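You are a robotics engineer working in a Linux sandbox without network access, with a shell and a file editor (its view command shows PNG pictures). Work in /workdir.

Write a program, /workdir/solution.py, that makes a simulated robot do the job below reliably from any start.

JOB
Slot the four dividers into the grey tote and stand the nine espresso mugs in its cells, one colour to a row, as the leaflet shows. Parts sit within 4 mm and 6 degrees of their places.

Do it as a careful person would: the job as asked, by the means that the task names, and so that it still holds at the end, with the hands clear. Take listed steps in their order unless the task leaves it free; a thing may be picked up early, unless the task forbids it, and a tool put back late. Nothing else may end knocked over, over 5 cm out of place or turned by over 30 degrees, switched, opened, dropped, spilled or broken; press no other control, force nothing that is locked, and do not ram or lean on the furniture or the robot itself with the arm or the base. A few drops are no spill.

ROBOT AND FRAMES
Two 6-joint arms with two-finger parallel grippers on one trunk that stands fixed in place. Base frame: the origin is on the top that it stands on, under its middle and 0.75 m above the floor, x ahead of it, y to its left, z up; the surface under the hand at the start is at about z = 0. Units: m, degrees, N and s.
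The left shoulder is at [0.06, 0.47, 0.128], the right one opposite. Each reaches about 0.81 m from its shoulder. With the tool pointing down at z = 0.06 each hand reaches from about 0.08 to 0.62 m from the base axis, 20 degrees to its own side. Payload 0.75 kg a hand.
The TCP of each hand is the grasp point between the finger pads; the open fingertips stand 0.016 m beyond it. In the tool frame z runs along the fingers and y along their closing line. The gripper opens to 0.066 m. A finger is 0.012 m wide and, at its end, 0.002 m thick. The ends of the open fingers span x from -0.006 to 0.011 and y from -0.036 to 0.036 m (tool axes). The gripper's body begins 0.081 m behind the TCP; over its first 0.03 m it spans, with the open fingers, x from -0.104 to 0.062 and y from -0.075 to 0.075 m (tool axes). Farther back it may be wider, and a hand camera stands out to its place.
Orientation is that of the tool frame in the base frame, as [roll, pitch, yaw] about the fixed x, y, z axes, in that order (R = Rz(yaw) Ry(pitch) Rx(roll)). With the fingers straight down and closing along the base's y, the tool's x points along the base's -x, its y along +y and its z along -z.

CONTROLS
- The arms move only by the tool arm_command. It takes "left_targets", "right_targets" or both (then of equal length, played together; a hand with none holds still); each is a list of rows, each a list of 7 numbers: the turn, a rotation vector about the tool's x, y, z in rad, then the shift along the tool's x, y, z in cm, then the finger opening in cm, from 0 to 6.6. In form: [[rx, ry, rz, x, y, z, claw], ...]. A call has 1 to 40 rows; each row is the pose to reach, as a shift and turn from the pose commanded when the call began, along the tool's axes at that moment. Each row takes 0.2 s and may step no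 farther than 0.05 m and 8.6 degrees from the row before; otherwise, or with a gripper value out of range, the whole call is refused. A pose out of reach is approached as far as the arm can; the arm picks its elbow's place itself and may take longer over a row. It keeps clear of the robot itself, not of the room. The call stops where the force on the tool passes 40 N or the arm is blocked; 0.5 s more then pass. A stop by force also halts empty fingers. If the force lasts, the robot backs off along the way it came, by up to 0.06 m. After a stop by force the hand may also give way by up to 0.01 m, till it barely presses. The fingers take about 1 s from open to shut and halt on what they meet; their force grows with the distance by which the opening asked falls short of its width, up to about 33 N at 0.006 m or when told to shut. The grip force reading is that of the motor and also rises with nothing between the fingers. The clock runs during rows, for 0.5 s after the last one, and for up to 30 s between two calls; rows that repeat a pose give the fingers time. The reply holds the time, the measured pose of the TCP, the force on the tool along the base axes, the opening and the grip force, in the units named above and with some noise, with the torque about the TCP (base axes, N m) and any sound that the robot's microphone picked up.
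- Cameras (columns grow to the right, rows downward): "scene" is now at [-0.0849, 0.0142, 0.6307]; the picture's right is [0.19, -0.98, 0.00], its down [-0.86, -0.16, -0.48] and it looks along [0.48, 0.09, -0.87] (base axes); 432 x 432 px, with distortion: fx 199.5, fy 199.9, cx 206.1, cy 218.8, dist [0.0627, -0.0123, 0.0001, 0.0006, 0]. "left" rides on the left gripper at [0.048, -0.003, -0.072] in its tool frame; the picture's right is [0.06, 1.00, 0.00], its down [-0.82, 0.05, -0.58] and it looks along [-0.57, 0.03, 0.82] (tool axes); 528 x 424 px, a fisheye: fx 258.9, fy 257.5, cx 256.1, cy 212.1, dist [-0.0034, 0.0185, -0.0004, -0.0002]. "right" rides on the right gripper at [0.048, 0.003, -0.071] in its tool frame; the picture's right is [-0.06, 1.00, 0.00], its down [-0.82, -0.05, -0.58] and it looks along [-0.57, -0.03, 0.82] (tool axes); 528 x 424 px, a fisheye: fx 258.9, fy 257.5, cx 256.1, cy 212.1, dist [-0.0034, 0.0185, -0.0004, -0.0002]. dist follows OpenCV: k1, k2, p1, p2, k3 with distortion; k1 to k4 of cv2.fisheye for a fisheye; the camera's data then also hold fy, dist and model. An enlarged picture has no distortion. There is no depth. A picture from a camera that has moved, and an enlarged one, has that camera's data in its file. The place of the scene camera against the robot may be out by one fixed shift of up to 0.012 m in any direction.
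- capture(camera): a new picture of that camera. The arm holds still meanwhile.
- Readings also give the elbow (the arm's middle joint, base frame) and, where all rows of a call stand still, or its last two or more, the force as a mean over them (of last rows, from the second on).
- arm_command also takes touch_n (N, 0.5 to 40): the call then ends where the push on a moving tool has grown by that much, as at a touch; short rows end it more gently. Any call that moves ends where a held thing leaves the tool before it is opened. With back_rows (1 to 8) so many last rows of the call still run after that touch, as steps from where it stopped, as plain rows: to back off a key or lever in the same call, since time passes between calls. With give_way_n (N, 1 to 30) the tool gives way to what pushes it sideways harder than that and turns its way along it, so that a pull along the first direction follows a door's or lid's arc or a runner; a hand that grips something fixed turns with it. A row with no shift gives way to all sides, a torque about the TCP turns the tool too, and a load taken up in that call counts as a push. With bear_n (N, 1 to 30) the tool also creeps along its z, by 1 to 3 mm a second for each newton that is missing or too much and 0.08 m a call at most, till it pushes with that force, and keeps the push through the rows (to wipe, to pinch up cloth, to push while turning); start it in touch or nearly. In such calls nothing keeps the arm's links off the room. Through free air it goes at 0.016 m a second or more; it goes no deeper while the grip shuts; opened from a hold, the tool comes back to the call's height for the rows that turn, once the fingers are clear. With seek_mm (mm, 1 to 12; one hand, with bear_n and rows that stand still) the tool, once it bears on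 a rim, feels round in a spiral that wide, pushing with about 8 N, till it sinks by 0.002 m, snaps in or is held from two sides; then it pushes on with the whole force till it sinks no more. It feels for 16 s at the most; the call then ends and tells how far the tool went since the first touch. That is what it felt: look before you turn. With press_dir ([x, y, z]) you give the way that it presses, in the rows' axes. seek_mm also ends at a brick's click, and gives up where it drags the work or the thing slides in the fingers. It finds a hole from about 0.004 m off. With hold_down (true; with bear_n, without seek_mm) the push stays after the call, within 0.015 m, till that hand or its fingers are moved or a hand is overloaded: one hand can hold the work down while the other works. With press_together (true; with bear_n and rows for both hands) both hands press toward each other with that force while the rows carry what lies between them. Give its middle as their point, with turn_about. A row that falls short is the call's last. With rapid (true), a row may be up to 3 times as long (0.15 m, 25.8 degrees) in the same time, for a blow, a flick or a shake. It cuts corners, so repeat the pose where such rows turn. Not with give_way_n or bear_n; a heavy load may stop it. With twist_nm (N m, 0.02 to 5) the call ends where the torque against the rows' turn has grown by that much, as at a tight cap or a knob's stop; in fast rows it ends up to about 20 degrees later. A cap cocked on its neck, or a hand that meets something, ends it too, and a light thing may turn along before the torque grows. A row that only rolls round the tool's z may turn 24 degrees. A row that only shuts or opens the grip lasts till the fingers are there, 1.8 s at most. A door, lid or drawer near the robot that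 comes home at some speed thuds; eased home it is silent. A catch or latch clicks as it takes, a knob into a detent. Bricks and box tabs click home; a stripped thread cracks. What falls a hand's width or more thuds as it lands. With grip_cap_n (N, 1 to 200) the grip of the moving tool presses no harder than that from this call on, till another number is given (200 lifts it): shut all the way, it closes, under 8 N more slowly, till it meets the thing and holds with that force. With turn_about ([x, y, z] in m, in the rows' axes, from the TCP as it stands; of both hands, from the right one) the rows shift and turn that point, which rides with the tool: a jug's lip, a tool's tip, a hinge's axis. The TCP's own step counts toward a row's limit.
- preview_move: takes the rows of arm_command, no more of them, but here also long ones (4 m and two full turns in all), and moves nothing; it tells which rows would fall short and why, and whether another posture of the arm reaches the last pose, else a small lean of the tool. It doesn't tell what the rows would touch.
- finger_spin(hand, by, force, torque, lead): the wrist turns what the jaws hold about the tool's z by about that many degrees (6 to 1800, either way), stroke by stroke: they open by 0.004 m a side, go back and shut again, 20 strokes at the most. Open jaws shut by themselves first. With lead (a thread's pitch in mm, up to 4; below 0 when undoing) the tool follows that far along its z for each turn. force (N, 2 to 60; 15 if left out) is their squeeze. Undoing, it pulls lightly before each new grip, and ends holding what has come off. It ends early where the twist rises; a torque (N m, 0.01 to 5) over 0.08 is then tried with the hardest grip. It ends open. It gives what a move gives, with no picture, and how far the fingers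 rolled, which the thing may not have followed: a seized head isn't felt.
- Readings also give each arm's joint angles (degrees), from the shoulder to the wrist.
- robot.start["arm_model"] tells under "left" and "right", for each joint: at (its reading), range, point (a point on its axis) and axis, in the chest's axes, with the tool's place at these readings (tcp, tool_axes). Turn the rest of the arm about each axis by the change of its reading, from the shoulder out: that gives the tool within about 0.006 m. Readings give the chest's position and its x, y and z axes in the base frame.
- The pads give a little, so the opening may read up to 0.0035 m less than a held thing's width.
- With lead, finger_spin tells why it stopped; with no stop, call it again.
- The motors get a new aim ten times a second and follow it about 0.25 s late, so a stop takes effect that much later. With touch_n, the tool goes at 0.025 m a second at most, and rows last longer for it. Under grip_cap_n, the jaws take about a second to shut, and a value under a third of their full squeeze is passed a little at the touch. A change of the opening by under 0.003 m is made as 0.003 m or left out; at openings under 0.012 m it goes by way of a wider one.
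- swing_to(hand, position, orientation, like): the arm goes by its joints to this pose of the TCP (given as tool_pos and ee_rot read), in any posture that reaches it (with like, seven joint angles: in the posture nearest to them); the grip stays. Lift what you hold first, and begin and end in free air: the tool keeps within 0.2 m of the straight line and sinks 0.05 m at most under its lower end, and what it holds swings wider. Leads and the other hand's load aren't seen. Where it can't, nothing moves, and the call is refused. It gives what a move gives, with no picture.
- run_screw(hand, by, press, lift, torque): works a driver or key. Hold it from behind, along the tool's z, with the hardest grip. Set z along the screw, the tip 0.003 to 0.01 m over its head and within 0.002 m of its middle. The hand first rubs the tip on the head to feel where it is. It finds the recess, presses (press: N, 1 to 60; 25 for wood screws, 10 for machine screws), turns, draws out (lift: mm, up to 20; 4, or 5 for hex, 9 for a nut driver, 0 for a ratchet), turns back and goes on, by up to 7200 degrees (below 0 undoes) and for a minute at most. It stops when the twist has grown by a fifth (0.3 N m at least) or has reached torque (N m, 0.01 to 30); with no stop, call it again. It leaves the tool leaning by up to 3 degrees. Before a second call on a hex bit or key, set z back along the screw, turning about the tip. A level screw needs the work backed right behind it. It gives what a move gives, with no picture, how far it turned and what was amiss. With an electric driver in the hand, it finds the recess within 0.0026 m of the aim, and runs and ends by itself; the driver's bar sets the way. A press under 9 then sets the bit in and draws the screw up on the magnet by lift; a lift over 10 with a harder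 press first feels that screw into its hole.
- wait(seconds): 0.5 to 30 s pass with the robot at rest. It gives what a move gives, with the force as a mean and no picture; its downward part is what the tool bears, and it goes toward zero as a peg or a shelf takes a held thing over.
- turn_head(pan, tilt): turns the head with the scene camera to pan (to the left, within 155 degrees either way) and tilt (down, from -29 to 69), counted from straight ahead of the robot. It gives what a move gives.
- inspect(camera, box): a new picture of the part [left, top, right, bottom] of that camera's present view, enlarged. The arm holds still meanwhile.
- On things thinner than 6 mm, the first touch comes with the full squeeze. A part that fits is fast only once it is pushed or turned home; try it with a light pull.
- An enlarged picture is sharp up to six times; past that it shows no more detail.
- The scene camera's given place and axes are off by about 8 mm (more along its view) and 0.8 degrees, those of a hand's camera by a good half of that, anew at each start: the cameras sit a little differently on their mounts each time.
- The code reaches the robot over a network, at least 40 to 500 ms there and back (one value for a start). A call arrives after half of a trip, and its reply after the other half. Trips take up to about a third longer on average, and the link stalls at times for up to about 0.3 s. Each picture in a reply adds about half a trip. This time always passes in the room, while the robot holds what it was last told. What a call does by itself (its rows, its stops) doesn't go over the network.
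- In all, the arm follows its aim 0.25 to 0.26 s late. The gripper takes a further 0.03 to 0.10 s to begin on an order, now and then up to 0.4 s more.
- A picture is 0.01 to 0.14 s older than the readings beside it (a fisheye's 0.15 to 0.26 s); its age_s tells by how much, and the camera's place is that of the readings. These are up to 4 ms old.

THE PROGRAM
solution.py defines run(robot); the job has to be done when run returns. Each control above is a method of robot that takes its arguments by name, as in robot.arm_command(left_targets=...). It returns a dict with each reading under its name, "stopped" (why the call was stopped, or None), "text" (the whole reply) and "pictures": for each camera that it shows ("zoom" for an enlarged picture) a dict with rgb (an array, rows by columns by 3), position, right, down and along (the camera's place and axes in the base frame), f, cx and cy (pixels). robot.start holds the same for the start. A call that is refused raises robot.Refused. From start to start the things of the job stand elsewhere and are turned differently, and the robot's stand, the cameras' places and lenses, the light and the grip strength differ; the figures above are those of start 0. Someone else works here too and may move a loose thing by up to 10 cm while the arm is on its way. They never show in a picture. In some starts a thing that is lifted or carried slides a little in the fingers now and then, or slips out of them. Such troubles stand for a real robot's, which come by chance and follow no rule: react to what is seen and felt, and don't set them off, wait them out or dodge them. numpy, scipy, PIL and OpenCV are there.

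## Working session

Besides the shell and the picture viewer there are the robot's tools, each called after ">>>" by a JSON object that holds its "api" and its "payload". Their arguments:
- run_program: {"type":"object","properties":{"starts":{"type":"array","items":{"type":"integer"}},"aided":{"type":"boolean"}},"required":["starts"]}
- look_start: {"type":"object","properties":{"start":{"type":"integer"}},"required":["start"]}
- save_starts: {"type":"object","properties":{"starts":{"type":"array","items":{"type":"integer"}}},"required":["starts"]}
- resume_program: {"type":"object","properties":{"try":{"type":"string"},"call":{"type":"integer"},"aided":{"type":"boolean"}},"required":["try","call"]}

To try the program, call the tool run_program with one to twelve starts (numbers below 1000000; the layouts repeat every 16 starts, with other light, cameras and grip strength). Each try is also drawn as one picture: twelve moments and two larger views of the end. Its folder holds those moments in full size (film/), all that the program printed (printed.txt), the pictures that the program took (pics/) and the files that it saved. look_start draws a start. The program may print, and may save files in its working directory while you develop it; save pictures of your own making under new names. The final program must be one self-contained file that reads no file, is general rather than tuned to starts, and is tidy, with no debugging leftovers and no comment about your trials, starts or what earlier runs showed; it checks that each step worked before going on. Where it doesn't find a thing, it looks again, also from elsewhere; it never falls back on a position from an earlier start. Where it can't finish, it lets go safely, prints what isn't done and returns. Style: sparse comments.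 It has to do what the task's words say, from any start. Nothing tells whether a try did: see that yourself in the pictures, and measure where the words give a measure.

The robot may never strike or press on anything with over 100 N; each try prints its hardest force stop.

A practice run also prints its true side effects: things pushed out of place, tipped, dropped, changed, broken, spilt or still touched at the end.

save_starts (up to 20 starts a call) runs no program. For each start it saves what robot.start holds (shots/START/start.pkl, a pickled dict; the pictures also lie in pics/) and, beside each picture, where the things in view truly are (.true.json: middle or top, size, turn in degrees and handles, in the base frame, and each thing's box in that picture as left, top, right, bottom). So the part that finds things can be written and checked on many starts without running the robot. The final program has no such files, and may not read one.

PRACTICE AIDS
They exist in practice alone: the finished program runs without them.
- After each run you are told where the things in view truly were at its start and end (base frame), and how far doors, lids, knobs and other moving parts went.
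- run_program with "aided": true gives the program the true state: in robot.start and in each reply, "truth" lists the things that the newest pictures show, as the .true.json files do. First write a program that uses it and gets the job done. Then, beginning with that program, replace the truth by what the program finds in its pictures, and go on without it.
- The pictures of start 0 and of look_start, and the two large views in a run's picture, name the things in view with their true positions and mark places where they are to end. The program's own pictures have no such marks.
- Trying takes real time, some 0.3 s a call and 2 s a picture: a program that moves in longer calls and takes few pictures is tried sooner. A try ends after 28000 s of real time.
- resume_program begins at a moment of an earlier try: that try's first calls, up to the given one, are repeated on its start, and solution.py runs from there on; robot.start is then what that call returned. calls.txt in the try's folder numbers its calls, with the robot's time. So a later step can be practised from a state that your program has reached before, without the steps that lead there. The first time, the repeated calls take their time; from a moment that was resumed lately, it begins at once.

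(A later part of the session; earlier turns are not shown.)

```bash
cd /workdir && cat src/f_job.py
```

```text
# The leaflet's steps: each kind of part with its places in the tote.
STEPS = ([('long', [flat(0, s * PITCH[1] / 2, FLOOR + BOARD_H) for s in (1, -1)]),
          ('short', [flat(s * PITCH[0] / 2, 0, FLOOR + BOARD_H, 90 * DEG) for s in (-1, 1)])]
         + [(colour, [flat(*(PITCH * [column, row] + MUG_OFFSET), FLOOR + MUG_H, HANDLE_TURN) for column in (1, 0, -1)])
            for colour, row in ROWS])
HALF_TURN, UPRIGHT = flat(0, 0, 0, np.pi), pose(Z * MUG_H)
PADS = pose((.003, 0, .007))


def grip_at(point, heading, lean):
    return pose(point, downward(heading * DEG, lean * DEG)) @ inv(PADS)


def cheapest(options):
    return sorted(options, key=lambda option: option[0])


def rim_grips(leans, widest):
    return cheapest(((turn / 45) ** 2 + (lean / (20 if lean > 0 else 13)) ** 2 + back / 30 + (.008 - depth) * 150,
                     grip_at(-Z * depth, back + turn, lean))
                    for back in leans for lean in leans[back] for depth in (.008, .004)
                    for turn in (-64, -50, -35, -20, -8, 0, 8, 16, 24, 35, 50, 64) if abs(turn) <= widest)


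# Ways to hold a part, as (cost, tool pose in the part's frame). Placing needs the handle in the camera's view.
PICKING_GRIPS = rim_grips(dict.fromkeys((0, 180), (0, 12, -12, 22, -22, 31, -31)), 64)
PLACING_GRIPS = rim_grips({0: (0, 12, -12, 22, -22, 31), 180: (22, 31)}, 50)
BOARD_GRIPS = cheapest(((shift / .05) ** 2 + (lean / 20) ** 2, grip_at((shift, 0, -.013), back, lean))
                       for back in (0, 180) for shift in (0, .014, -.014, .066, -.066)
                       for lean in (0, 12, -12, 24, -24))


def side_grips(mug):
    """Ways to hold a mug on its side: slanted ones that can stand it up, and others that can only move it."""
    def across(depth, slant, height=.004):
        return [grip_at((height, 0, -depth), back, lean) for back, lean in ((0, -slant), (180, slant))]

    def clear_of_handle(options):
        up, fingers = np.arctan2(mug.T[2, 1], mug.T[2, 0]), FingerShape(OPEN).cloud()
        ways = [(cost + abs(tilt) / 20, flat(0, 0, 0, up + tilt * DEG) @ grip)
                for cost, grips in options for grip in grips for tilt in (0, 14, -14)]
        return cheapest(way for way in ways if outside_box(apply(way[1], fingers), *MugShape.HANDLE_BOX).min() > .001)

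    lengthwise = [grip @ PADS @ flat(0, 0, 0, 90 * DEG) @ inv(PADS) for grip in across(.03, 90, .02)]
    slanted = [(.3, across(.022, 45)), (.2, across(.03, 45)), (1, across(.03, 53)[:1]), (2, across(.022, 61)[:1])]
    steep = [(abs(slant - 90) / 20, across(.03, slant)) for slant in (90, 75, 105, 60, 120)]
    return clear_of_handle(slanted), clear_of_handle(steep + [(3, lengthwise)])


Carry = namedtuple('Carry', 'part arm grip seat spot')


class Job:
    def __init__(self, robot):
        self.robot = robot
        self.arms = [Arm(robot, 'left'), Arm(robot, 'right')]
        self.world = World(robot, self.arms)
        self.filled, self.awkward, self.upset = {}, [], False

    def other(self, arm):
        return self.arms[arm is self.arms[0]]

    # Moving

    def travel(self, arm, goal):
        """Swings to a pose along the lowest arch that clears everything."""
        end, start = arm.posture(goal, DEG), arm.q
        if end is None:
            raise Trouble(f'{arm.side} arm: out of reach')
        low, far = arm.tool[2, 3], norm(gap(arm.tool, goal)[:3])
        shares = eased(max(np.abs(end - start).max() / (6.5 * DEG), far / .028) + 2)
        enough = min(.02, *(self.world.clearance(arm, q) - .001 for q in (start, end)))
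        paths = []
        for lift, pull in ((.02, 0), (.06, .04), (.1, .1), (.16, .18)):
            path = []
            for t in shares:
                q = start + (end - start) * t
                T, arch = arm.model(q)[0], np.sqrt(abs(np.sin(np.pi * t))) * min(1, far / .15)
                out = (T[:3, 3] - arm.shoulder) * [1, 1, 0]
                T[:3, 3] -= unit(out) * arch * np.clip(norm(out) - .2, 0, pull)
                T[2, 3] = low + (goal[2, 3] - low) * t + lift * arch
                bent = arm.solve(T, q)
                path.append(q if bent is None or np.abs(bent - q).max() > 70 * DEG else bent)
            paths.append((min(self.world.clearance(arm, q) for q in path), path))
            if paths[-1][0] >= enough:
                break
        room, path = max(paths, key=lambda p: p[0])
        if room < min(.004, enough):
            raise Trouble(f'{arm.side} arm: no free way')
        arm.follow(path)

    def park(self, arm):
        goal = pose((.3, np.copysign(.55, arm.shoulder[1]), .28), downward(np.pi))
        if norm(gap(arm.tool, goal)[:3]) > .05:
            self.travel(arm, goal)

    def rise(self, arm, height):
        """Lifts the hand straight up, as far towards this height as it reaches."""
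        for z in np.arange(height, arm.tool[2, 3] + .005, -.02):
            goal = raised(arm.tool, z - arm.tool[2, 3])
            if arm.posture(goal, 0) is not None:
                return arm.line(goal, .012, learn=arm.synced)

    def vantage(self, arm, point, heading, height):
        """Takes the hand above a point, or as near to that as it comes."""
        home = unit((arm.shoulder - point) * [1, 1, 0])
        for pull in (.07, .1, .13, .16, .2, .25):
            goal = pose(point * [1, 1, 0] + home * pull + Z * height, downward(heading))
            q = arm.posture(goal)
            if q is not None and q[2] > 38 * DEG and self.world.clearance(arm, q) > .015:
                return self.travel(arm, goal)
        raise Trouble(f'{arm.side} arm: no place to look from')

    def watch(self, arm):
        """Aims the hand camera at the tote from the arm's own side."""
        side = unit(np.array([-.25, np.sign(arm.shoulder[1]), 0]))
        goal = pose(self.world.tote.T[:3, 3] + side * .225 + Z * .25, downward(np.arctan2(side[1], side[0]), -42 * DEG))
        if norm(gap(arm.tool, goal)[:3]) > .02:
            self.travel(arm, goal)

    # Measuring

    def landmarks(self, view):
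        return [(view, self.world.tote)] + [(view, p.reset(p.T)) for p in self.world.parts
                                            if p.board and p.seat is not None]

    def learn_from_tote(self, arm, view, fits):
        shares, counts = np.transpose([fits[view, mark] for _, mark in self.landmarks(view)])
        matched = shares @ counts > .36 * counts.sum() > 6 and surprise(view) < 35
        if matched:
            arm.learn(view)
        return matched

    def calibrate(self, arm):
        """Learns the arm's true pose from looks at its own fingers and at the tote."""
        world, sign = self.world, np.sign(arm.shoulder[1])
        mounted, looks = False, 0
        for turn, height in ((0, .22), (70, .19), (-40, .21), (35, .24), (0, .25), (60, .23)):
            self.vantage(arm, world.tote.T[:3, 3] - X * .03, (180 - sign * turn) * DEG, height)
            mounted = mounted or arm.find_mount()
            view = world.look(arm)
            if not world.tote_at_rest():
                world.await_tote()
                continue
            share, count = align([(view, world.tote)], world.things(), 200)[view, world.tote]
            if share > .7 and count > 60 and surprise(view) < 30:
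                arm.learn(view)
                looks += 1
            if mounted and looks >= 2:
                return
        if not looks:
            raise Trouble(f'the {arm.side} camera does not show the tote')

    def examine(self, arm, part, near):
        """Measures a standing part with the hand camera; near tells that it was just seen from this hand."""
        world, view = self.world, self.world.look(arm)
        if part.board:
            rack = [p for p in world.parts if p.board and p.seat is None] if part.seat is None else [part]
            shift = [.002, .001, .0003] if near else [.006, .003, .0003]
            pairs = [(view, p.loosen(shift, [.7, .1, .7])) for p in rack]
        elif near or part.fallen or part in world.find_mugs(view, part.T[:3, 3], .11, close=True):
            pairs = [(view, part.loosen([.003, .003, 0], [0, 0, 5]))]
        else:
            world.forget(part)
            return False
        share, count = align(pairs, world.things())[view, part]
        if share < .4 or count < 25 or surprise(view) > 30:
            for _, p in pairs:
                p.reset(p.guess)
            raise Trouble(f'the {part.kind} part is not where it was')
        arm.learn(view)
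        if near and not (part.board or part.fallen):
            world.turn_handle(view, part)
        return True

    def study(self, mug):
        """Finds anew how a fallen mug lies, with a hand camera looking at one of its ends."""
        world, centre = self.world, apply(mug.T, -Z * MUG_H / 2)
        axis = np.arctan2(mug.T[1, 2], mug.T[0, 2])
        turns = [axis + (end + aside) * DEG for aside in (0, 30, -30, 60, -60) for end in (0, 180)]
        goals = [flat(*centre, turn) @ pose((.07, 0, .13), downward(0)) for turn in turns]
        ways = [(arm, goal) for goal in goals for arm in self.arms if self.strain(arm, mug, goal, OPEN) < 3]
        views = [world.zoom(centre, .12)]
        for arm, goal in ways[:1]:
            self.park(self.other(arm))
            self.travel(arm, goal)
            views.append(world.look(arm))
            self.park(arm)
        world.forget(mug)
        return world.find_fallen(views, mug.kind, centre, .08)

    def steady_views(self, *arms):
        """Pictures from these hands and of the scene, all taken while the tote stands still."""
        world = self.world
        for _ in range(4):
            views = [world.look(arm) for arm in arms if arm]
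            scene = world.zoom(world.tote.T[:3, 3], .17)
            if world.tote_at_rest(scene):
                return views, scene.reset(scene.T, spread(.0005, .04))
            world.await_tote()
        raise Trouble('the tote does not come to rest')

    def measure_load(self, arm, watcher=None):
        """Measures the held part and the tote together."""
        world, part = self.world, arm.load
        part.reset(arm.tool @ arm.held)
        views, scene = self.steady_views(arm, watcher)
        if part.board:
            part.loosen([.004, .0008, .003], [.5, 2, .5])
            pairs = [(v, part) for v in (*views, scene)] + [(scene, world.tote)]
            fits = align(pairs + [pair for v in views for pair in self.landmarks(v)], world.things(), 100)
            in_camera = inv(views[0].T) @ part.T
            if max(fits[pair][0] for pair in pairs[:-1]) < .4:
                raise Trouble('the divider is not seen in the hand')
        else:
            in_camera = self.see_held_mug(arm, views[0])
            fits = align(self.landmarks(views[0]), world.things())
        if not any([self.learn_from_tote(a, view, fits) for a, view in zip((arm, watcher), views)]):
            arm.doubt_place()
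            raise Trouble('the tote is not where it was')
        arm.held = arm.camera @ in_camera
        part.reset(arm.tool @ arm.held)

    def see_held_mug(self, arm, view):
        mug, root = arm.load.reset(arm.tool @ arm.held), view.root
        mug.loosen([.002, .001, .003], [1.5, 4, 4])
        if align([(view.reset(view.T), mug)])[view, mug][0] < .4:
            raise Trouble('the mug is not seen in the hand')
        view.reset(view.T, root)
        return inv(view.T) @ mug.T

    # Planning

    def strain(self, arm, part, T, opening):
        """How awkward it is to have the hand at a pose and to lift it from there."""
        high = arm.posture(raised(T, .095))
        low = None if high is None else arm.solve(T, high)
        if low is None or (low < arm.limits[:, 0] + 2 * DEG).any() or (low > arm.limits[:, 1] - 2 * DEG).any():
            return np.inf
        room = min(self.world.clearance(arm, q, opening, part) for q in (low, high))
        if room < .0015:
            return np.inf
        failed = sum(a is arm and norm(gap(T, A) / np.repeat([.015, 14 * DEG], 3)) < 1 for a, A in self.awkward)
        stretch = max(0, (57 if part.board else 45) - high[2] / DEG)
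        return (stretch / 14) ** 2 + (max(0, .007 - room) / .003) ** 2 + 1.5 * failed

    def hold(self, part, grips, stations, limit=np.inf):
        """The easiest of these ways to hold a part at each of these poses and openings, as (cost, arm, grip)."""
        best = limit, None, None
        for cost, grip in grips:
            for arm in self.arms:
                total = cost
                for T, opening in stations:
                    if total < best[0]:
                        total += self.strain(arm, part, T @ grip, opening)
                if total < best[0]:
                    best = total, arm, grip
        return best

    def free_spots(self, mug):
        """Places on the table with room for a mug, first those that both arms reach."""
        spots = np.vstack([lattice((.11, -.2, .03), (.27, .2, .03), (5, 11, 1)),
                           lattice((.24, .26, .03), (.42, .5, .03), (4, 5, 1))])
        room = room_at(spots, self.world.things(mug))
        far = np.max([norm((spots - arm.shoulder)[:, :2]) for arm in self.arms], 0)
        cost = np.maximum(far, .5) - np.minimum(room, .09) + np.maximum(0, .16 - norm(spots[:, :2]))
        return [spots[i] for i in np.argsort(cost) if room[i] > .06 and not self.world.in_tote(spots[i])]

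    def stopover(self, mug, rest, *holds):
        """The place on the table where a mug, resting in this attitude, is most easily held in each of these ways."""
        least, best, spots = np.inf, None, self.free_spots(mug)
        for spot in spots[:8] + spots[8::3]:
            for turn in (0, 30, -30, 60, -60, 90, -90, 120, -120, 150, -150, 180):
                stop, cost = flat(*spot[:2], 0, np.pi + turn * DEG) @ rest, 0
                for arm, grip in holds:
                    if cost < least:
                        cost += self.strain(arm, mug, stop @ grip, OPEN)
                if cost < .6:
                    return stop
                if cost < least:
                    least, best = cost, stop
        return best

    def direct(self, parts, seat, limit=np.inf):
        """The easiest carry of one of these parts straight into a seat."""
        tote, best = self.world.tote.T, None
        for part in sorted(parts, key=lambda p: norm((p.T - tote)[:2, 3])):
            for way in [seat, seat @ HALF_TURN] if part.board else [seat]:
                cost, arm, grip = self.hold(part, BOARD_GRIPS if part.board else PLACING_GRIPS,
                                            [(part.T, part.wide), (tote @ way, part.narrow)], limit)
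                if arm:
                    limit, best = cost - .1, Carry(part, arm, grip, way, None)
        return best

    def plan(self, parts, seat):
        """The next carry towards a seat; a mug may go by way of the table, to change the grip or the hand."""
        if parts[0].board:
            return self.direct(parts, seat)
        onward, taker, regrip = self.hold(parts[0], PLACING_GRIPS, [(self.world.tote.T @ seat, parts[0].narrow)])
< truncated lines 300-342 >
...ot settle over the part')
        if part.board:
            arm.grip(part.wide)
        goal = part.T @ grip
        arm.line(goal, .008)
        if norm(gap(arm.tool, goal)[:3]) > .005:
            raise Trouble('the fingers met something on the way down')
        arm.grip(0)
        if not part.fits(arm.width):
            raise Trouble('the fingers closed on the wrong width')
        arm.load, arm.held = part, inv(arm.tool) @ part.T
        arm.held[1, 3] -= (arm.held @ grip @ PADS)[1, 3]
        self.filled = {k: p for k, p in self.filled.items() if p is not part}
        part.seat, part.origin = None, part.T
        arm.line(raised(goal, .08), .009, learn=False)
        return True

    def release(self, arm):
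        part, arm.load = arm.load, None
        part.reset(arm.tool @ arm.held)
        arm.grip(part.narrow)
        arm.line(raised(arm.tool, .045), .01)
        arm.grip(OPEN)

    def set_down(self, arm, spot):
        """Sets the held mug on the table."""
        mug = arm.load
        self.travel(arm, raised(spot @ inv(arm.held), .08))
        if not mug.fallen:
            arm.held = arm.camera @ self.see_held_mug(arm, self.world.look(arm))
        arm.line(raised(spot @ inv(arm.held), .015), .015)
        arm.line(raised(spot @ inv(arm.held), -.002 * mug.fallen), .005, learn=False)
        self.release(arm)
        self.world.forget(mug)
        self.world.parts.append(Part(spot, mug.kind))

    def put_back(self, arm):
        """Returns the held divider to the slot that it came from."""
        board = arm.load
        self.travel(arm, raised(board.origin @ inv(arm.held), .08))
        for aside in (0, .0015, -.0015, .003, -.003):
            goal = board.origin @ pose(Y * aside) @ inv(arm.held)
            arm.approach(raised(goal, .03))
            arm.line(goal, .005, learn=False)
            if arm.tool[2, 3] < goal[2, 3] + .004:
                break
            arm.line(raised(goal, .04), .008, learn=False)
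        else:
            arm.line(raised(goal, .012), .005, learn=False)
        self.release(arm)

    def goal(self, arm, seat, height):
        return raised(self.world.tote.T @ seat, height) @ inv(arm.held)

    def miss(self, part, seat, height):
        """How far the part's outline lies from where it should at this height over its seat, along the seat's axes."""
        return apply(inv(raised(self.world.tote.T @ seat, height)) @ part.T, part.shape.hull) - part.shape.hull

    def line_up(self, arm, seat, height, tolerance, watcher=None):
        """Brings the held part over its seat till the cameras show it there."""
        for attempt in range(10):
            hover = height + .01 * (attempt == 0)
            if norm(gap(arm.tool, self.goal(arm, seat, height))[:2]) > .02:
                self.travel(arm, self.goal(arm, seat, height + .022))
                if watcher:
                    self.watch(watcher)
            arm.approach(self.goal(arm, seat, hover))
            self.measure_load(arm, watcher)
            miss = self.miss(arm.load, seat, height)
            if (np.abs(miss) < np.multiply(tolerance, 1 + .12 * attempt)).all():
                return
        raise Trouble(f'the {arm.load.kind} part does not settle over its place')

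    def lower_board(self, arm, seat):
        """Dips one corner of the held divider into its slot, slides it to the wall and lowers the other end."""
        board, watcher, dipped, within = arm.load, self.other(arm), .040, .031

        def tipped(end, pitch, inward, sway=0.):
            corner = pose((end * board.shape.half, 0, -BOARD_H))
            return seat @ corner @ pose(-X * end * inward, rot(np.array([0, end * pitch, sway]) * DEG)) @ inv(corner)

        def elbow(end):
            q = arm.posture(self.goal(arm, tipped(end, 5, 0), .08), 0)
            return 0 if q is None else q[2]

        end = max((1, -1), key=elbow)
        self.line_up(arm, tipped(end, 5, .002), .057, (.0015, .0011, .005), watcher)
        arm.line(raised(arm.tool, self.goal(arm, tipped(end, 5, .002), dipped)[2, 3] - arm.tool[2, 3]), .006)
        for sway in (0, .45, .6):
            arm.line(self.goal(arm, tipped(end, 5, -.0012), dipped), .003, learn=False)
            arm.follow(arm.trace([self.goal(arm, tipped(end, 5 * (1 - t), -.0015, sway * np.sin(4 * np.pi * t)),
                                            dipped - .003 * t) for t in np.linspace(0, 1, 15 if sway else 6)[1:]]),
                       learn=False)
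            arm.line(self.goal(arm, seat, within), .004, learn=False)
            self.measure_load(arm, watcher)
            miss = self.miss(board, seat, within)
            if np.abs(miss[:, 1]).max() > .0045 or miss[:, 2].min() > .008:
                break
            if miss[:, 2].max() < .007:
                arm.line(self.goal(arm, seat, -.002), .006, learn=False)
                return True
            end = np.sign(board.shape.hull[np.argmin(miss[:, 2]), 0])
        arm.line(raised(arm.tool, .035), .008, learn=False)
        return False

    def astray(self, mug, seat):
        """How far a mug's foot is from its place, as a share of what the job allows."""
        off, foot = inv(self.world.tote.T @ seat) @ mug.T, np.array([[0, 0, -MUG_H], [.0085, 0, -MUG_H]])
        return max(norm((apply(off, foot) - foot)[:, :2]).max() / .004, abs(yaw_of(off)) / (6 * DEG))

    def lower_mug(self, arm, seat):
        """Lowers the held mug to the floor of its cell, and anew while it lands off its place."""
        self.line_up(arm, seat, .068, (.0022, .0022, .01))
        arm.line(self.goal(arm, seat, .02), .009)
        self.measure_load(arm)
        for attempt in range(5):
            if self.astray(arm.load, seat) > 1:
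                break
            arm.line(self.goal(arm, seat, .001), .006, learn=False)
            self.measure_load(arm)
            height = self.miss(arm.load, seat, 0)[:, 2].min()
            if self.astray(arm.load, seat) < .33 + .06 * attempt and height < .004:
                return True
            arm.line(self.goal(arm, seat, .024), .008, learn=False)
        arm.line(raised(arm.tool, .05), .009)
        return False

    def put_in(self, arm, seat):
        part = arm.load
        if not any((self.lower_board if part.board else self.lower_mug)(arm, seat) for _ in range(6)):
            raise Trouble(f'the {part.kind} part does not go into its place')
        self.release(arm)
        part.seat = seat
        part.reset(self.world.tote.T @ seat)

    def verify(self, part, seat, views, share=.6):
        """Whether these pictures show a part in its seat; if not, it counts as loose again."""
        world, part.seat = self.world, None
        part.loosen(*(([.0005, .001, .002], [.5, 1, .4]) if part.board else ([.002, .002, 0], [0, 0, 4])))
        pairs = [(view, part) for view in views]
        fits = align(pairs + [pair for view in views for pair in self.landmarks(view)], world.things())
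        if any(fits[pair][0] > .4 and fits[pair][1] > 20 for pair in pairs):
            if part.board and (np.abs(self.miss(part, seat, 0)[:, 1:]) < (.003, .0045)).all():
                part.seat = seat
            elif not part.board and self.astray(part, seat) < share:
                part.seat = inv(world.tote.T) @ part.T
        part.reset(part.T if part.seat is None else world.tote.T @ part.seat)
        return part.seat is not None

    # The job

    def search(self, kind):
        """Looks for parts of a kind again, in the end with the hand cameras from all round."""
        world = self.world
        for arm in self.arms:
            self.park(arm)
        world.survey(kind in LENGTH)
        for arm, side in zip(self.arms, (1, -1)):
            for x, y in ((.34, .26), (.5, .2), (.5, .5), (.25, .62), (.18, .25), (.2, .02)):
                if not world.lacks(kind):
                    return self.park(arm)
                centre = np.array([x, y * side, 0])
                self.vantage(arm, centre, np.pi, .26)
                view = world.look(arm)
                if kind in LENGTH:
                    rack = world.find_boards(view, centre, .22)
                    world.forget(*(p for p in world.parts if rack and p.board and p.seat is None))
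                    world.parts += rack
                else:
                    world.find_mugs(view, centre, .17, close=True)
                    if world.lacks(kind):
                        world.find_fallen([view], kind, centre, .17)
            self.park(arm)

    def occupants(self, seat):
        """The parts that stand in or across a seat without having been found right there."""
        back = inv(self.world.tote.T @ seat)
        return [p for p in self.world.parts if p.seat is None and norm(apply(back, p.T[:3, 3])[:2]) < .03]

    def next_carry(self, kind, places):
        """The next carry for a step of the leaflet, with the place that it serves."""
        world = self.world
        if not world.loose(kind):
            self.search(kind)
        if not world.loose(kind):
            raise Trouble(f'no {kind} part is to be seen')
        taken = {index: self.occupants(seat) for index, seat in places}
        options = [(index, seat, [p for p in taken[index] if p.kind == kind]) for index, seat in places]
        outside = [p for p in world.loose(kind) if not any(p in parts for parts in taken.values())]
        seated = [p for p in self.filled.values() if p.kind == kind and p.board]
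        options += [(index, seat, parts) for parts in (outside, seated) for index, seat in places if not taken[index]]
        for index, seat, parts in options:
            standing = [p for p in parts if not p.fallen]
            carry = standing and self.plan(standing, seat)
            if carry:
                return index, carry
        for mug in self.hindrances(kind, sum(taken.values(), [])):
            mug = self.study(mug) if mug.fallen else mug
            carry = mug and self.set_aside(mug)
            if carry:
                return None, carry
        raise Trouble(f'no {kind} part can be brought to its place')

    def hindrances(self, kind, occupants):
        """Mugs to be moved first: fallen ones, those in a wrong cell, and those too near to what is wanted."""
        wanted, loose = self.world.loose(kind), [p for p in self.world.parts if p.seat is None and not p.board]
        near = cheapest((room_at(apply(p.T, p.shape.hull), wanted).min(), p) for p in loose if wanted and p not in wanted)
        return ([p for p in wanted if p.fallen] + [p for p in occupants if p in loose and p not in wanted]
                + [p for room, p in near if room < .05])

    def advance(self, kind, places):
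        """Carries one part of a kind into an open place, or part of the way."""
        self.world.await_tote()
        if kind not in LENGTH:
            self.world.renew_mugs()
        index, (part, arm, grip, seat, spot) = self.next_carry(kind, places)
        watcher = self.other(arm) if part.board else None
        if watcher:
            self.watch(watcher)
        else:
            self.park(self.other(arm))
        try:
            planned = part.T @ grip
            if not self.fetch(arm, part, grip):
                return self.awkward.append((arm, planned))
            if seat is None:
                return self.set_down(arm, spot)
            self.put_in(arm, seat)
        except Trouble:
            self.awkward.append((arm, (self.world.tote.T @ seat if arm.load and spot is None else part.T) @ grip))
            raise
        views, scene = self.steady_views(arm, watcher)
        if self.verify(part, seat, views + [scene] * part.board):
            self.filled[kind, index] = part

    def clear_hands(self):
        """Puts down whatever is still held and takes both hands out of the way."""
        for arm in self.arms:
            part = arm.load
            if not arm.synced:
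                arm.resync()
            if part and not part.fits(arm.width):
                arm.load = None
                self.world.forget(part)
            if arm.load:
                self.rise(arm, .15)
                if part.board:
                    self.put_back(arm)
                else:
                    spot = self.stopover(part, UPRIGHT, (arm, inv(arm.held)))
                    self.set_down(arm, part.origin if spot is None else spot)
            if arm.opening < arm.width + .001 < OPEN - .004:
                arm.grip(min(OPEN, arm.width + .006))
            self.rise(arm, .15)
            if arm.opening < OPEN:
                arm.grip(OPEN)
        for arm in self.arms:
            self.park(arm)

    def check_all(self):
        """Measures every mug in the tote once more, from above with each hand."""
        views = []
        for arm in self.arms:
            self.park(self.other(arm))
            self.vantage(arm, self.world.tote.T[:3, 3] - X * .03, np.pi, .18)
            views += self.steady_views(arm)[0]
        self.park(arm)
        for kind, seats in STEPS[2:]:
            for index, seat in enumerate(seats):
                mug = self.filled.pop((kind, index), None)
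                for mug in [mug] if mug else self.occupants(seat):
                    if mug.kind == kind and self.verify(mug, seat, views, .8):
                        self.filled[kind, index] = mug

    def open_places(self, kind):
        return [(i, seat) for i, seat in enumerate(dict(STEPS)[kind]) if (kind, i) not in self.filled]

    def missing(self):
        return [kind for kind, _ in STEPS for _ in self.open_places(kind)]

    def do_step(self, kind):
        troubles = 0
        for _ in range(24):
            try:
                if self.upset:
                    self.clear_hands()
                    self.world.survey(kind in LENGTH)
                    self.upset = False
                if not self.open_places(kind) or troubles > 8:
                    return
                self.advance(kind, self.open_places(kind))
            except Trouble as trouble:
                print(trouble)
                troubles += 1 if self.world.loose(kind) else 3
                self.upset = True

    def run(self):
        for arm in self.arms:
            self.rise(arm, .29)
            arm.resync()
            self.park(arm)
        self.world.find_tote()
        self.world.survey(True)
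        for arm in self.arms:
            self.calibrate(arm)
            self.park(arm)
        for _ in range(3):
            for kind, _ in STEPS:
                self.do_step(kind)
                if kind in LENGTH and self.open_places(kind):
                    return
            self.check_all()
            if not self.missing():
                return


def run(robot):
    job = Job(robot)
    for step in (job.run, job.clear_hands):
        try:
            step()
        except (Trouble, robot.Refused) as trouble:
            print(trouble)
    print('not done: ' + ', '.join(job.missing()) if job.missing() else 'done')
```

```bash
cd /workdir && sed -n 296,346p src/f_job.py
```

```text
        """The next carry towards a seat; a mug may go by way of the table, to change the grip or the hand."""
        if parts[0].board:
            return self.direct(parts, seat)
        onward, taker, regrip = self.hold(parts[0], PLACING_GRIPS, [(self.world.tote.T @ seat, parts[0].narrow)])
        if not taker:
            return None
        picks = cheapest((*self.hold(p, PICKING_GRIPS, [(p.T, OPEN)]), p) for p in parts)
        carry = self.direct(parts, seat, picks[0][0] + onward + 3)
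        for _, arm, grip, part in picks:
            spot = self.stopover(part, UPRIGHT, (arm, grip), (taker, regrip)) if arm and not carry else None
            if spot is not None:
                return Carry(part, arm, grip, None, spot)
        return carry or self.direct(parts, seat)

    def set_aside(self, mug):
        """A carry that stands a mug on a free place; a fallen one may first have to be laid out better."""
        standing, moving = side_grips(mug) if mug.fallen else (PICKING_GRIPS, [])
        _, arm, grip = self.hold(mug, standing, [(mug.T, OPEN)])
        spot = self.stopover(mug, UPRIGHT, (arm, grip)) if arm else None
        if spot is not None:
            return Carry(mug, arm, grip, None, spot)
        _, arm, grip = self.hold(mug, moving, [(mug.T, OPEN)])
        rest = pose(-apply(mug.T, -Z * MUG_H / 2) * [1, 1, 0]) @ mug.T
        for onward in [[(arm, regrip)] for _, regrip in standing[:2]] + [[]]:
            spot = self.stopover(mug, rest, (arm, grip), *onward) if arm else None
            if spot is not None:
                return Carry(mug, arm, grip, None, spot)

    # Handling

    def fetch(self, arm, part, grip):
        """Picks a part up; False if it turns out to stand too differently for this grip."""
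        planned = self.strain(arm, part, part.T @ grip, part.wide)
        self.travel(arm, raised(part.T @ grip, .08))
        for attempt in range(7):
            seen = self.examine(arm, part, near=attempt > 0)
            if not seen or self.strain(arm, part, part.T @ grip, part.wide) > planned + 1.5:
                return False
            goal = raised(part.T @ grip, .048 if part.fallen else .032)
            miss = gap(arm.tool, goal) / (.85 + .15 * attempt)
            if attempt and norm(miss[:2]) < .0018 and norm(miss[3:]) < (1 if part.board else 3) * DEG:
                break
            if norm(miss[3:]) > 15 * DEG:
                self.travel(arm, raised(goal, .03))
            arm.approach(goal)
        else:
            raise Trouble('the hand does not settle over the part')
        if part.board:
            arm.grip(part.wide)
        goal = part.T @ grip
        arm.line(goal, .008)
```

>>> {"api": "run_program", "payload": {"starts": [17,18,20,23], "aided": true}}

```text
start 17: the program ran to its end; ended at 399 s after 268 calls; force stops 1, the hardest at 47 N; side effects: none; picture: runs/016_start17/film.png
truly, at the start (base frame, m): grey tote middle [0.381, -0.031, 0.028], turned -91.0 degrees; long divider middle [0.37, -0.241, 0.028], turned 0.0 degrees; short divider middle [0.37, -0.205, 0.028], turned 0.0 degrees; long divider middle [0.37, -0.313, 0.028], turned 0.0 degrees; short divider middle [0.37, -0.277, 0.028], turned 0.0 degrees; blue espresso mug middle [0.365, 0.254, 0.03], turned -82.0 degrees; blue espresso mug middle [0.17, -0.063, 0.03], turned -74.0 degrees; blue espresso mug middle [0.467, 0.307, 0.03], turned -103.0 degrees; yellow espresso mug middle [0.457, 0.462, 0.03], turned -179.0 degrees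; yellow espresso mug middle [0.11, 0.167, 0.03], turned -115.0 degrees; yellow espresso mug middle [0.374, 0.165, 0.03], turned -37.0 degrees; red espresso mug middle [0.465, 0.165, 0.03], turned -42.0 degrees; red espresso mug middle [0.053, 0.279, 0.03], turned 160.0 degrees; red espresso mug middle [0.234, 0.366, 0.03], turned 73.0 degrees; tote leaflet middle [0.629, -0.01, 0.133], turned -89.0 degrees; red ink valve middle [0.477, -0.445, 0.046], turned to 0.0 degrees (shut 0.0, open 90.0)
truly, at the end (base frame, m): grey tote middle [0.381, -0.031, 0.028], turned -91.0 degrees; long divider middle [0.37, -0.241, 0.028], turned 0.0 degrees; short divider middle [0.37, -0.205, 0.028], turned 0.0 degrees; long divider middle [0.37, -0.313, 0.028], turned 0.0 degrees; short divider middle [0.37, -0.277, 0.028], turned 0.0 degrees; blue espresso mug middle [0.366, 0.254, 0.03], turned -82.0 degrees; blue espresso mug middle [0.17, -0.063, 0.03], turned -74.0 degrees; blue espresso mug middle [0.467, 0.307, 0.03], turned -103.0 degrees; yellow espresso mug middle [0.457, 0.462, 0.03], turned -179.0 degrees; yellow espresso mug middle [0.133, 0.03, 0.03], turned -74.0 degrees; yellow espresso mug middle [0.374, 0.165, 0.03], turned -37.0 degrees; red espresso mug middle [0.465, 0.165, 0.03], turned -42.0 degrees; red espresso mug middle [0.217, 0.074, 0.03], turned -32.0 degrees; red espresso mug middle [0.234, 0.366, 0.03], turned 73.0 degrees; address label middle [0.278, 0.675, 0.075], turned -90.0 degrees; grey hose plug middle [0.286, -0.503, 0.006], turned 179.0 degrees
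truly, parts that move: red ink valve turns from 0 (shut) to 90 (open) degrees: 0 at the start, 0 to 0 on the way, 0 at the end
[60] follow: left arm: stopped in row 6 (left hand): the force on the tool passed i
not done: long, long, short, short, blue, blue, blue, yellow, yellow, yellow, red, red, red | calls 268 pics 133 t 390 real 438

start 18: the program ran to its end; ended at 420 s after 311 calls; force stops 0; side effects: none; picture: runs/016_start18/film.png
truly, at the start (base frame, m): grey tote middle [0.384, -0.084, 0.028], turned -94.0 degrees; long divider middle [0.37, -0.291, 0.028], turned 0.0 degrees; short divider middle [0.37, -0.255, 0.028], turned 0.0 degrees; long divider middle [0.37, -0.363, 0.028], turned 0.0 degrees; short divider middle [0.37, -0.327, 0.028], turned 0.0 degrees; blue espresso mug middle [0.162, -0.033, 0.03], turned 163.0 degrees; blue espresso mug middle [0.138, 0.074, 0.03], turned -130.0 degrees; blue espresso mug middle [0.576, 0.337, 0.03], turned -69.0 degrees; yellow espresso mug middle [0.402, 0.399, 0.03], turned -106.0 degrees; yellow espresso mug middle [0.535, 0.203, 0.03], turned -11.0 degrees; yellow espresso mug middle [0.357, 0.123, 0.03], turned -64.0 degrees; red espresso mug middle [0.458, 0.106, 0.03], turned -178.0 degrees; red espresso mug middle [0.389, 0.238, 0.03], turned -121.0 degrees; red espresso mug middle [0.255, 0.26, 0.03], turned 83.0 degrees; tote leaflet middle [0.634, -0.07, 0.133], turned -90.0 degrees; red ink valve middle [0.477, -0.495, 0.046], turned to 0.0 degrees (shut 0.0, open 90.0)
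truly, at the end (base frame, m): grey tote middle [0.384, -0.084, 0.028], turned -94.0 degrees; long divider middle [0.37, -0.291, 0.028], turned 0.0 degrees; short divider middle [0.37, -0.255, 0.028], turned 0.0 degrees; long divider middle [0.37, -0.363, 0.028], turned 0.0 degrees; short divider middle [0.37, -0.327, 0.028], turned 0.0 degrees; blue espresso mug middle [0.162, -0.033, 0.03], turned 163.0 degrees; blue espresso mug middle [0.138, 0.074, 0.03], turned -130.0 degrees; blue espresso mug middle [0.082, 0.158, 0.03], turned -180.0 degrees; yellow espresso mug middle [0.211, 0.377, 0.03], turned -176.0 degrees; yellow espresso mug middle [0.535, 0.203, 0.03], turned -11.0 degrees; yellow espresso mug middle [0.357, 0.123, 0.03], turned -64.0 degrees; red espresso mug middle [0.458, 0.106, 0.03], turned -178.0 degrees; red espresso mug middle [0.391, 0.259, 0.03], turned -176.0 degrees; red espresso mug middle [0.255, 0.26, 0.03], turned 83.0 degrees; address label middle [0.278, 0.625, 0.075], turned -90.0 degrees; label feeder middle [0.321, 0.625, 0.038], turned -90.0 degrees
truly, parts that move: red ink valve turns from 0 (shut) to 90 (open) degrees: 0 at the start, 0 to 0 on the way, 0 at the end
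not done: long, long, short, short, blue, blue, blue, yellow, yellow, yellow, red, red, red | calls 311 pics 160 t 414 real 466

start 20: the program ran to its end; ended at 351 s after 261 calls; force stops 0; side effects: none; picture: runs/016_start20/film.png
truly, at the start (base frame, m): grey tote middle [0.353, -0.074, 0.028], turned -88.0 degrees; long divider middle [0.32, -0.291, 0.028], turned 0.0 degrees; short divider middle [0.32, -0.255, 0.028], turned 0.0 degrees; long divider middle [0.32, -0.363, 0.028], turned 0.0 degrees; short divider middle [0.32, -0.327, 0.028], turned 0.0 degrees; blue espresso mug middle [0.353, 0.313, 0.03], turned 31.0 degrees; blue espresso mug middle [0.137, -0.087, 0.03], turned -96.0 degrees; blue espresso mug middle [0.537, 0.325, 0.03], turned 42.0 degrees; yellow espresso mug middle [0.055, 0.119, 0.03], turned -122.0 degrees; yellow espresso mug middle [0.454, 0.208, 0.03], turned -44.0 degrees; yellow espresso mug middle [0.318, 0.117, 0.03], turned -30.0 degrees; red espresso mug middle [0.421, 0.114, 0.03], turned -38.0 degrees; red espresso mug middle [0.114, 0.254, 0.03], turned -109.0 degrees; red espresso mug middle [0.235, 0.29, 0.03], turned 166.0 degrees; tote leaflet middle [0.584, -0.07, 0.133], turned -90.0 degrees; red ink valve middle [0.427, -0.495, 0.046], turned to 0.0 degrees (shut 0.0, open 90.0)
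truly, at the end (base frame, m): grey tote middle [0.353, -0.074, 0.028], turned -88.0 degrees; long divider middle [0.32, -0.291, 0.028], turned 0.0 degrees; short divider middle [0.32, -0.255, 0.028], turned 0.0 degrees; long divider middle [0.32, -0.363, 0.028], turned 0.0 degrees; short divider middle [0.32, -0.327, 0.028], turned 0.0 degrees; blue espresso mug middle [0.353, 0.313, 0.03], turned 31.0 degrees; blue espresso mug middle [0.137, -0.087, 0.03], turned -96.0 degrees; blue espresso mug middle [0.536, 0.325, 0.03], turned 42.0 degrees; yellow espresso mug middle [0.055, 0.119, 0.03], turned -122.0 degrees; yellow espresso mug middle [0.454, 0.208, 0.03], turned -44.0 degrees; yellow espresso mug middle [0.334, 0.233, 0.023], turned -45.0 degrees; red espresso mug middle [0.421, 0.114, 0.03], turned -38.0 degrees; red espresso mug middle [0.113, 0.037, 0.03], turned -179.0 degrees; red espresso mug middle [0.235, 0.29, 0.03], turned 166.0 degrees; address label middle [0.228, 0.625, 0.075], turned -90.0 degrees; label feeder middle [0.271, 0.625, 0.038], turned -90.0 degrees
truly, parts that move: red ink valve turns from 0 (shut) to 90 (open) degrees: 0 at the start, 0 to 0 on the way, 0 at the end
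[63] fetch: the fingers met something on the way down
[189] follow: left arm: stopped in row 6 (left hand): the held thing left the tool; 
not done: long, long, short, short, blue, blue, blue, yellow, yellow, yellow, red, red, red | calls 261 pics 146 t 344 real 395

start 23: the program ran to its end; ended at 55 s after 44 calls; force stops 0; side effects: none; picture: runs/016_start23/film.png
truly, at the start (base frame, m): grey tote middle [0.383, -0.038, 0.028], turned -99.0 degrees; long divider middle [0.37, -0.241, 0.028], turned 0.0 degrees; short divider middle [0.37, -0.205, 0.028], turned 0.0 degrees; long divider middle [0.37, -0.313, 0.028], turned 0.0 degrees; short divider middle [0.37, -0.277, 0.028], turned 0.0 degrees; blue espresso mug middle [0.363, 0.174, 0.03], turned -58.0 degrees; blue espresso mug middle [0.195, 0.352, 0.03], turned 177.0 degrees; blue espresso mug middle [0.631, 0.321, 0.03], turned 113.0 degrees; yellow espresso mug middle [0.273, 0.439, 0.03], turned 84.0 degrees; yellow espresso mug middle [0.417, 0.294, 0.03], turned 88.0 degrees; yellow espresso mug middle [0.13, 0.074, 0.03], turned 85.0 degrees; red espresso mug middle [0.468, 0.178, 0.03], turned -8.0 degrees; red espresso mug middle [0.403, 0.469, 0.03], turned 44.0 degrees; red espresso mug middle [0.245, 0.24, 0.03], turned 179.0 degrees; tote leaflet middle [0.628, -0.012, 0.133], turned -90.0 degrees
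truly, at the end (base frame, m): grey tote middle [0.383, -0.038, 0.028], turned -99.0 degrees; long divider middle [0.37, -0.241, 0.028], turned 0.0 degrees; short divider middle [0.37, -0.205, 0.028], turned 0.0 degrees; long divider middle [0.37, -0.313, 0.028], turned 0.0 degrees; short divider middle [0.37, -0.277, 0.028], turned 0.0 degrees; blue espresso mug middle [0.363, 0.174, 0.03], turned -58.0 degrees; blue espresso mug middle [0.195, 0.352, 0.03], turned 177.0 degrees; blue espresso mug middle [0.631, 0.321, 0.03], turned 113.0 degrees; yellow espresso mug middle [0.273, 0.439, 0.03], turned 84.0 degrees; yellow espresso mug middle [0.417, 0.294, 0.03], turned 88.0 degrees; yellow espresso mug middle [0.13, 0.074, 0.03], turned 85.0 degrees; red espresso mug middle [0.468, 0.178, 0.03], turned -8.0 degrees; red espresso mug middle [0.403, 0.469, 0.03], turned 44.0 degrees; red espresso mug middle [0.245, 0.24, 0.03], turned 179.0 degrees; address label middle [0.278, 0.675, 0.075], turned -90.0 degrees; label feeder middle [0.321, 0.675, 0.038], turned -90.0 degrees
ep()
    ~~~~^^
  File "solution.py", line 1871, in _scenario
    if not self.fetch(a, mug, grip):
           ~~~~~~~~~~^^^^^^^^^^^^^^
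  File "solution.py", line 1992, in outer
    r = inner(self, *a, **k)
  File "solution.py", line 1501, in fetch
    planned = self.strain(arm, part, part.T @ grip, part.wide)
                                     ~~~~~~~^~~~~~
ValueError: matmul: Input operand 1 does not have enough dimensions (has 0, gufunc core with signature (n?,k),(k,m?)->(n?,m?) requires 1)
ValueError: matmul: Input operand 1 does not have enough dimensions (has 0, gufunc core with signature (n?,k),(k,m?)->(n?,m?) requires 1) | calls 44 pics 30 t 55 real 105
```

```bash
cd /workdir && for s in 17 18 20; do echo == $s; grep -E "LAY|CARRY|FALLEN|TROUBLE|^\[" runs/016_start$s/out.txt | cut -c1-200 | head -50; done; ls runs/016_start17
```

```text
== 17
[10 t=17] survey True
[25 t=17] calibrate left
[36 t=46] calibrate right
LAY blue [384.1 263.4] [252.4 447. ] 82.22030785353888 59.99999999999999 0.03215359714555817
[47 t=64] fetch left blue 
[57 t=83] set_down left 
TROUBLE [60] left arm: stopped in row 6 (left hand): the force on the tool passed its limit at 47 N (the readings are from after the stop); the commanded pose is now the measured one
[60 t=92] clear_hands
[62 t=96] set_down left 
[74 t=123] survey False
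LAY yellow [132.5 173.9] [248.7 221.7] -78.42931396494637 -59.99999999999999 0.07367383493646366
[88 t=123] fetch left yellow 
[98 t=148] set_down left 
[107 t=166] clear_hands
[110 t=176] survey False
  FALLEN yellow [63] [254.7 223.6] heading -80 roll -68
[126 t=176] study yellow
  FALLEN yellow [64, 65] [254.8 223.4] heading -79 roll -65
CARRY yellow left slant 45 cam False len False [150.  40.  60.]
[132 t=201] fetch left yellow 
[145 t=230] set_down left 
[162 t=253] survey False
LAY red [ 80.8 274. ] [135.7 109.5] 78.02768361531149 -59.99999999999999 0.007061917587360304
[176 t=253] fetch left red 
[186 t=281] set_down left 
[195 t=298] clear_hands
[198 t=307] survey False
  FALLEN red [106] [134.3 113.6] heading -101 roll -108
[214 t=307] study red
  FALLEN red [107, 108] [133.9 112.2] heading 79 roll -52
CARRY red left slant 45 cam True len False [230.  80.  60.]
[220 t=332] fetch left red 
[236 t=364] set_down left 
[254 t=390] survey False
[268 t=390] clear_hands
== 18
[10 t=17] survey True
[25 t=17] calibrate left
[36 t=42] calibrate right
LAY blue [595.5 347. ] [220.  359.4] 5.626202598457826 59.99999999999999 0.04476100828543585
[47 t=59] fetch left blue 
[57 t=77] set_down left 
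[66 t=94] clear_hands
[68 t=99] survey False
  FALLEN blue [49] [219.4 353.6] heading 7 roll -112
[86 t=99] study blue
  FALLEN blue [50, 51] [220.  352.8] heading 5 roll 52
CARRY blue left slant 45 cam False len False [110. 160.  60.]
[94 t=125] fetch left blue 
[108 t=155] set_down left 
[126 t=181] survey False
LAY yellow [423.9 407.9] [517.3 416.9] -74.57702149164011 59.99999999999999 0.13264864084957406
[140 t=181] fetch left yellow 
[150 t=207] set_down left 
[159 t=224] clear_hands
[162 t=233] survey False
  FALLEN yellow [93] [515.2 418.9] heading -70 roll 47
[179 t=233] study yellow
  FALLEN yellow [94, 95] [513.9 415.2] heading -72 roll 55
CARRY yellow left slant 45 cam False len False [240. 380.  60.]
[185 t=253] fetch left yellow 
[195 t=276] set_down left 
[212 t=299] survey False
LAY red [410.6 246.8] [280.2  79.7] 120.29448796981026 59.99999999999999 0.008242447456513202
[226 t=299] fetch left red 
[236 t=326] set_down left 
[245 t=344] clear_hands
[248 t=353] survey False
  FALLEN red [135] [278.3  85.1] heading -57 roll -52
[264 t=353] study red
  FALLEN red [136, 137] [281.1  83. ] heading 120 roll 52
CARRY red left slant 45 cam False len False [420. 260.  60.]
[270 t=370] fetch left red 
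[280 t=392] set_down left 
[297 t=414] survey False
[311 t=414] clear_hands
== 20
[9 t=16] survey True
[24 t=16] calibrate left
[35 t=43] calibrate right
LAY blue [559.2 326.8] [546.2 441.2] 154.05939970322922 59.99999999999999 0.15182399183666007
[56 t=74] fetch left blue 
TROUBLE [63] the fingers met something on the way down
[63 t=87] clear_hands
[65 t=94] survey False
LAY yellow [335.8 125.6] [358.5 241.6] -135.0171784651198 -59.99999999999999 0.004751903752308443
[79 t=94] fetch left yellow 
[95 t=127] set_down left 
[104 t=145] clear_hands
[107 t=155] survey False
[121 t=155] survey False
LAY red [139.7 263.3] [156.9 103.3] 39.87498853463932 59.99999999999999 0.012645402115763173
[135 t=155] fetch left red 
[145 t=184] set_down left 
[154 t=202] clear_hands
[157 t=210] survey False
  FALLEN red [101] [156.4 100.8] heading 41 roll 55
[173 t=210] study red
  FALLEN red [102, 103] [155.3 102.7] heading 39 roll 47
CARRY red left slant 45 cam False len False [150.  40.  60.]
[179 t=233] fetch left red 
TROUBLE [189] left arm: stopped in row 6 (left hand): the held thing left the tool; the commanded pose is now the measured one
[189 t=255] clear_hands
[197 t=271] survey False
  FALLEN red [121] [158.3 102.8] heading 43 roll 55
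[213 t=271] study red
  FALLEN red [122, 123] [159.2 102.7] heading 41 roll 52
CARRY red left slant 45 cam False len False [150.  40.  60.]
[219 t=294] fetch left red 
[229 t=317] set_down left 
[247 t=344] survey False
[261 t=344] clear_hands
calls.txt
film
film.png
log.pkl
out.txt
pics
printed.txt
solution.py
```

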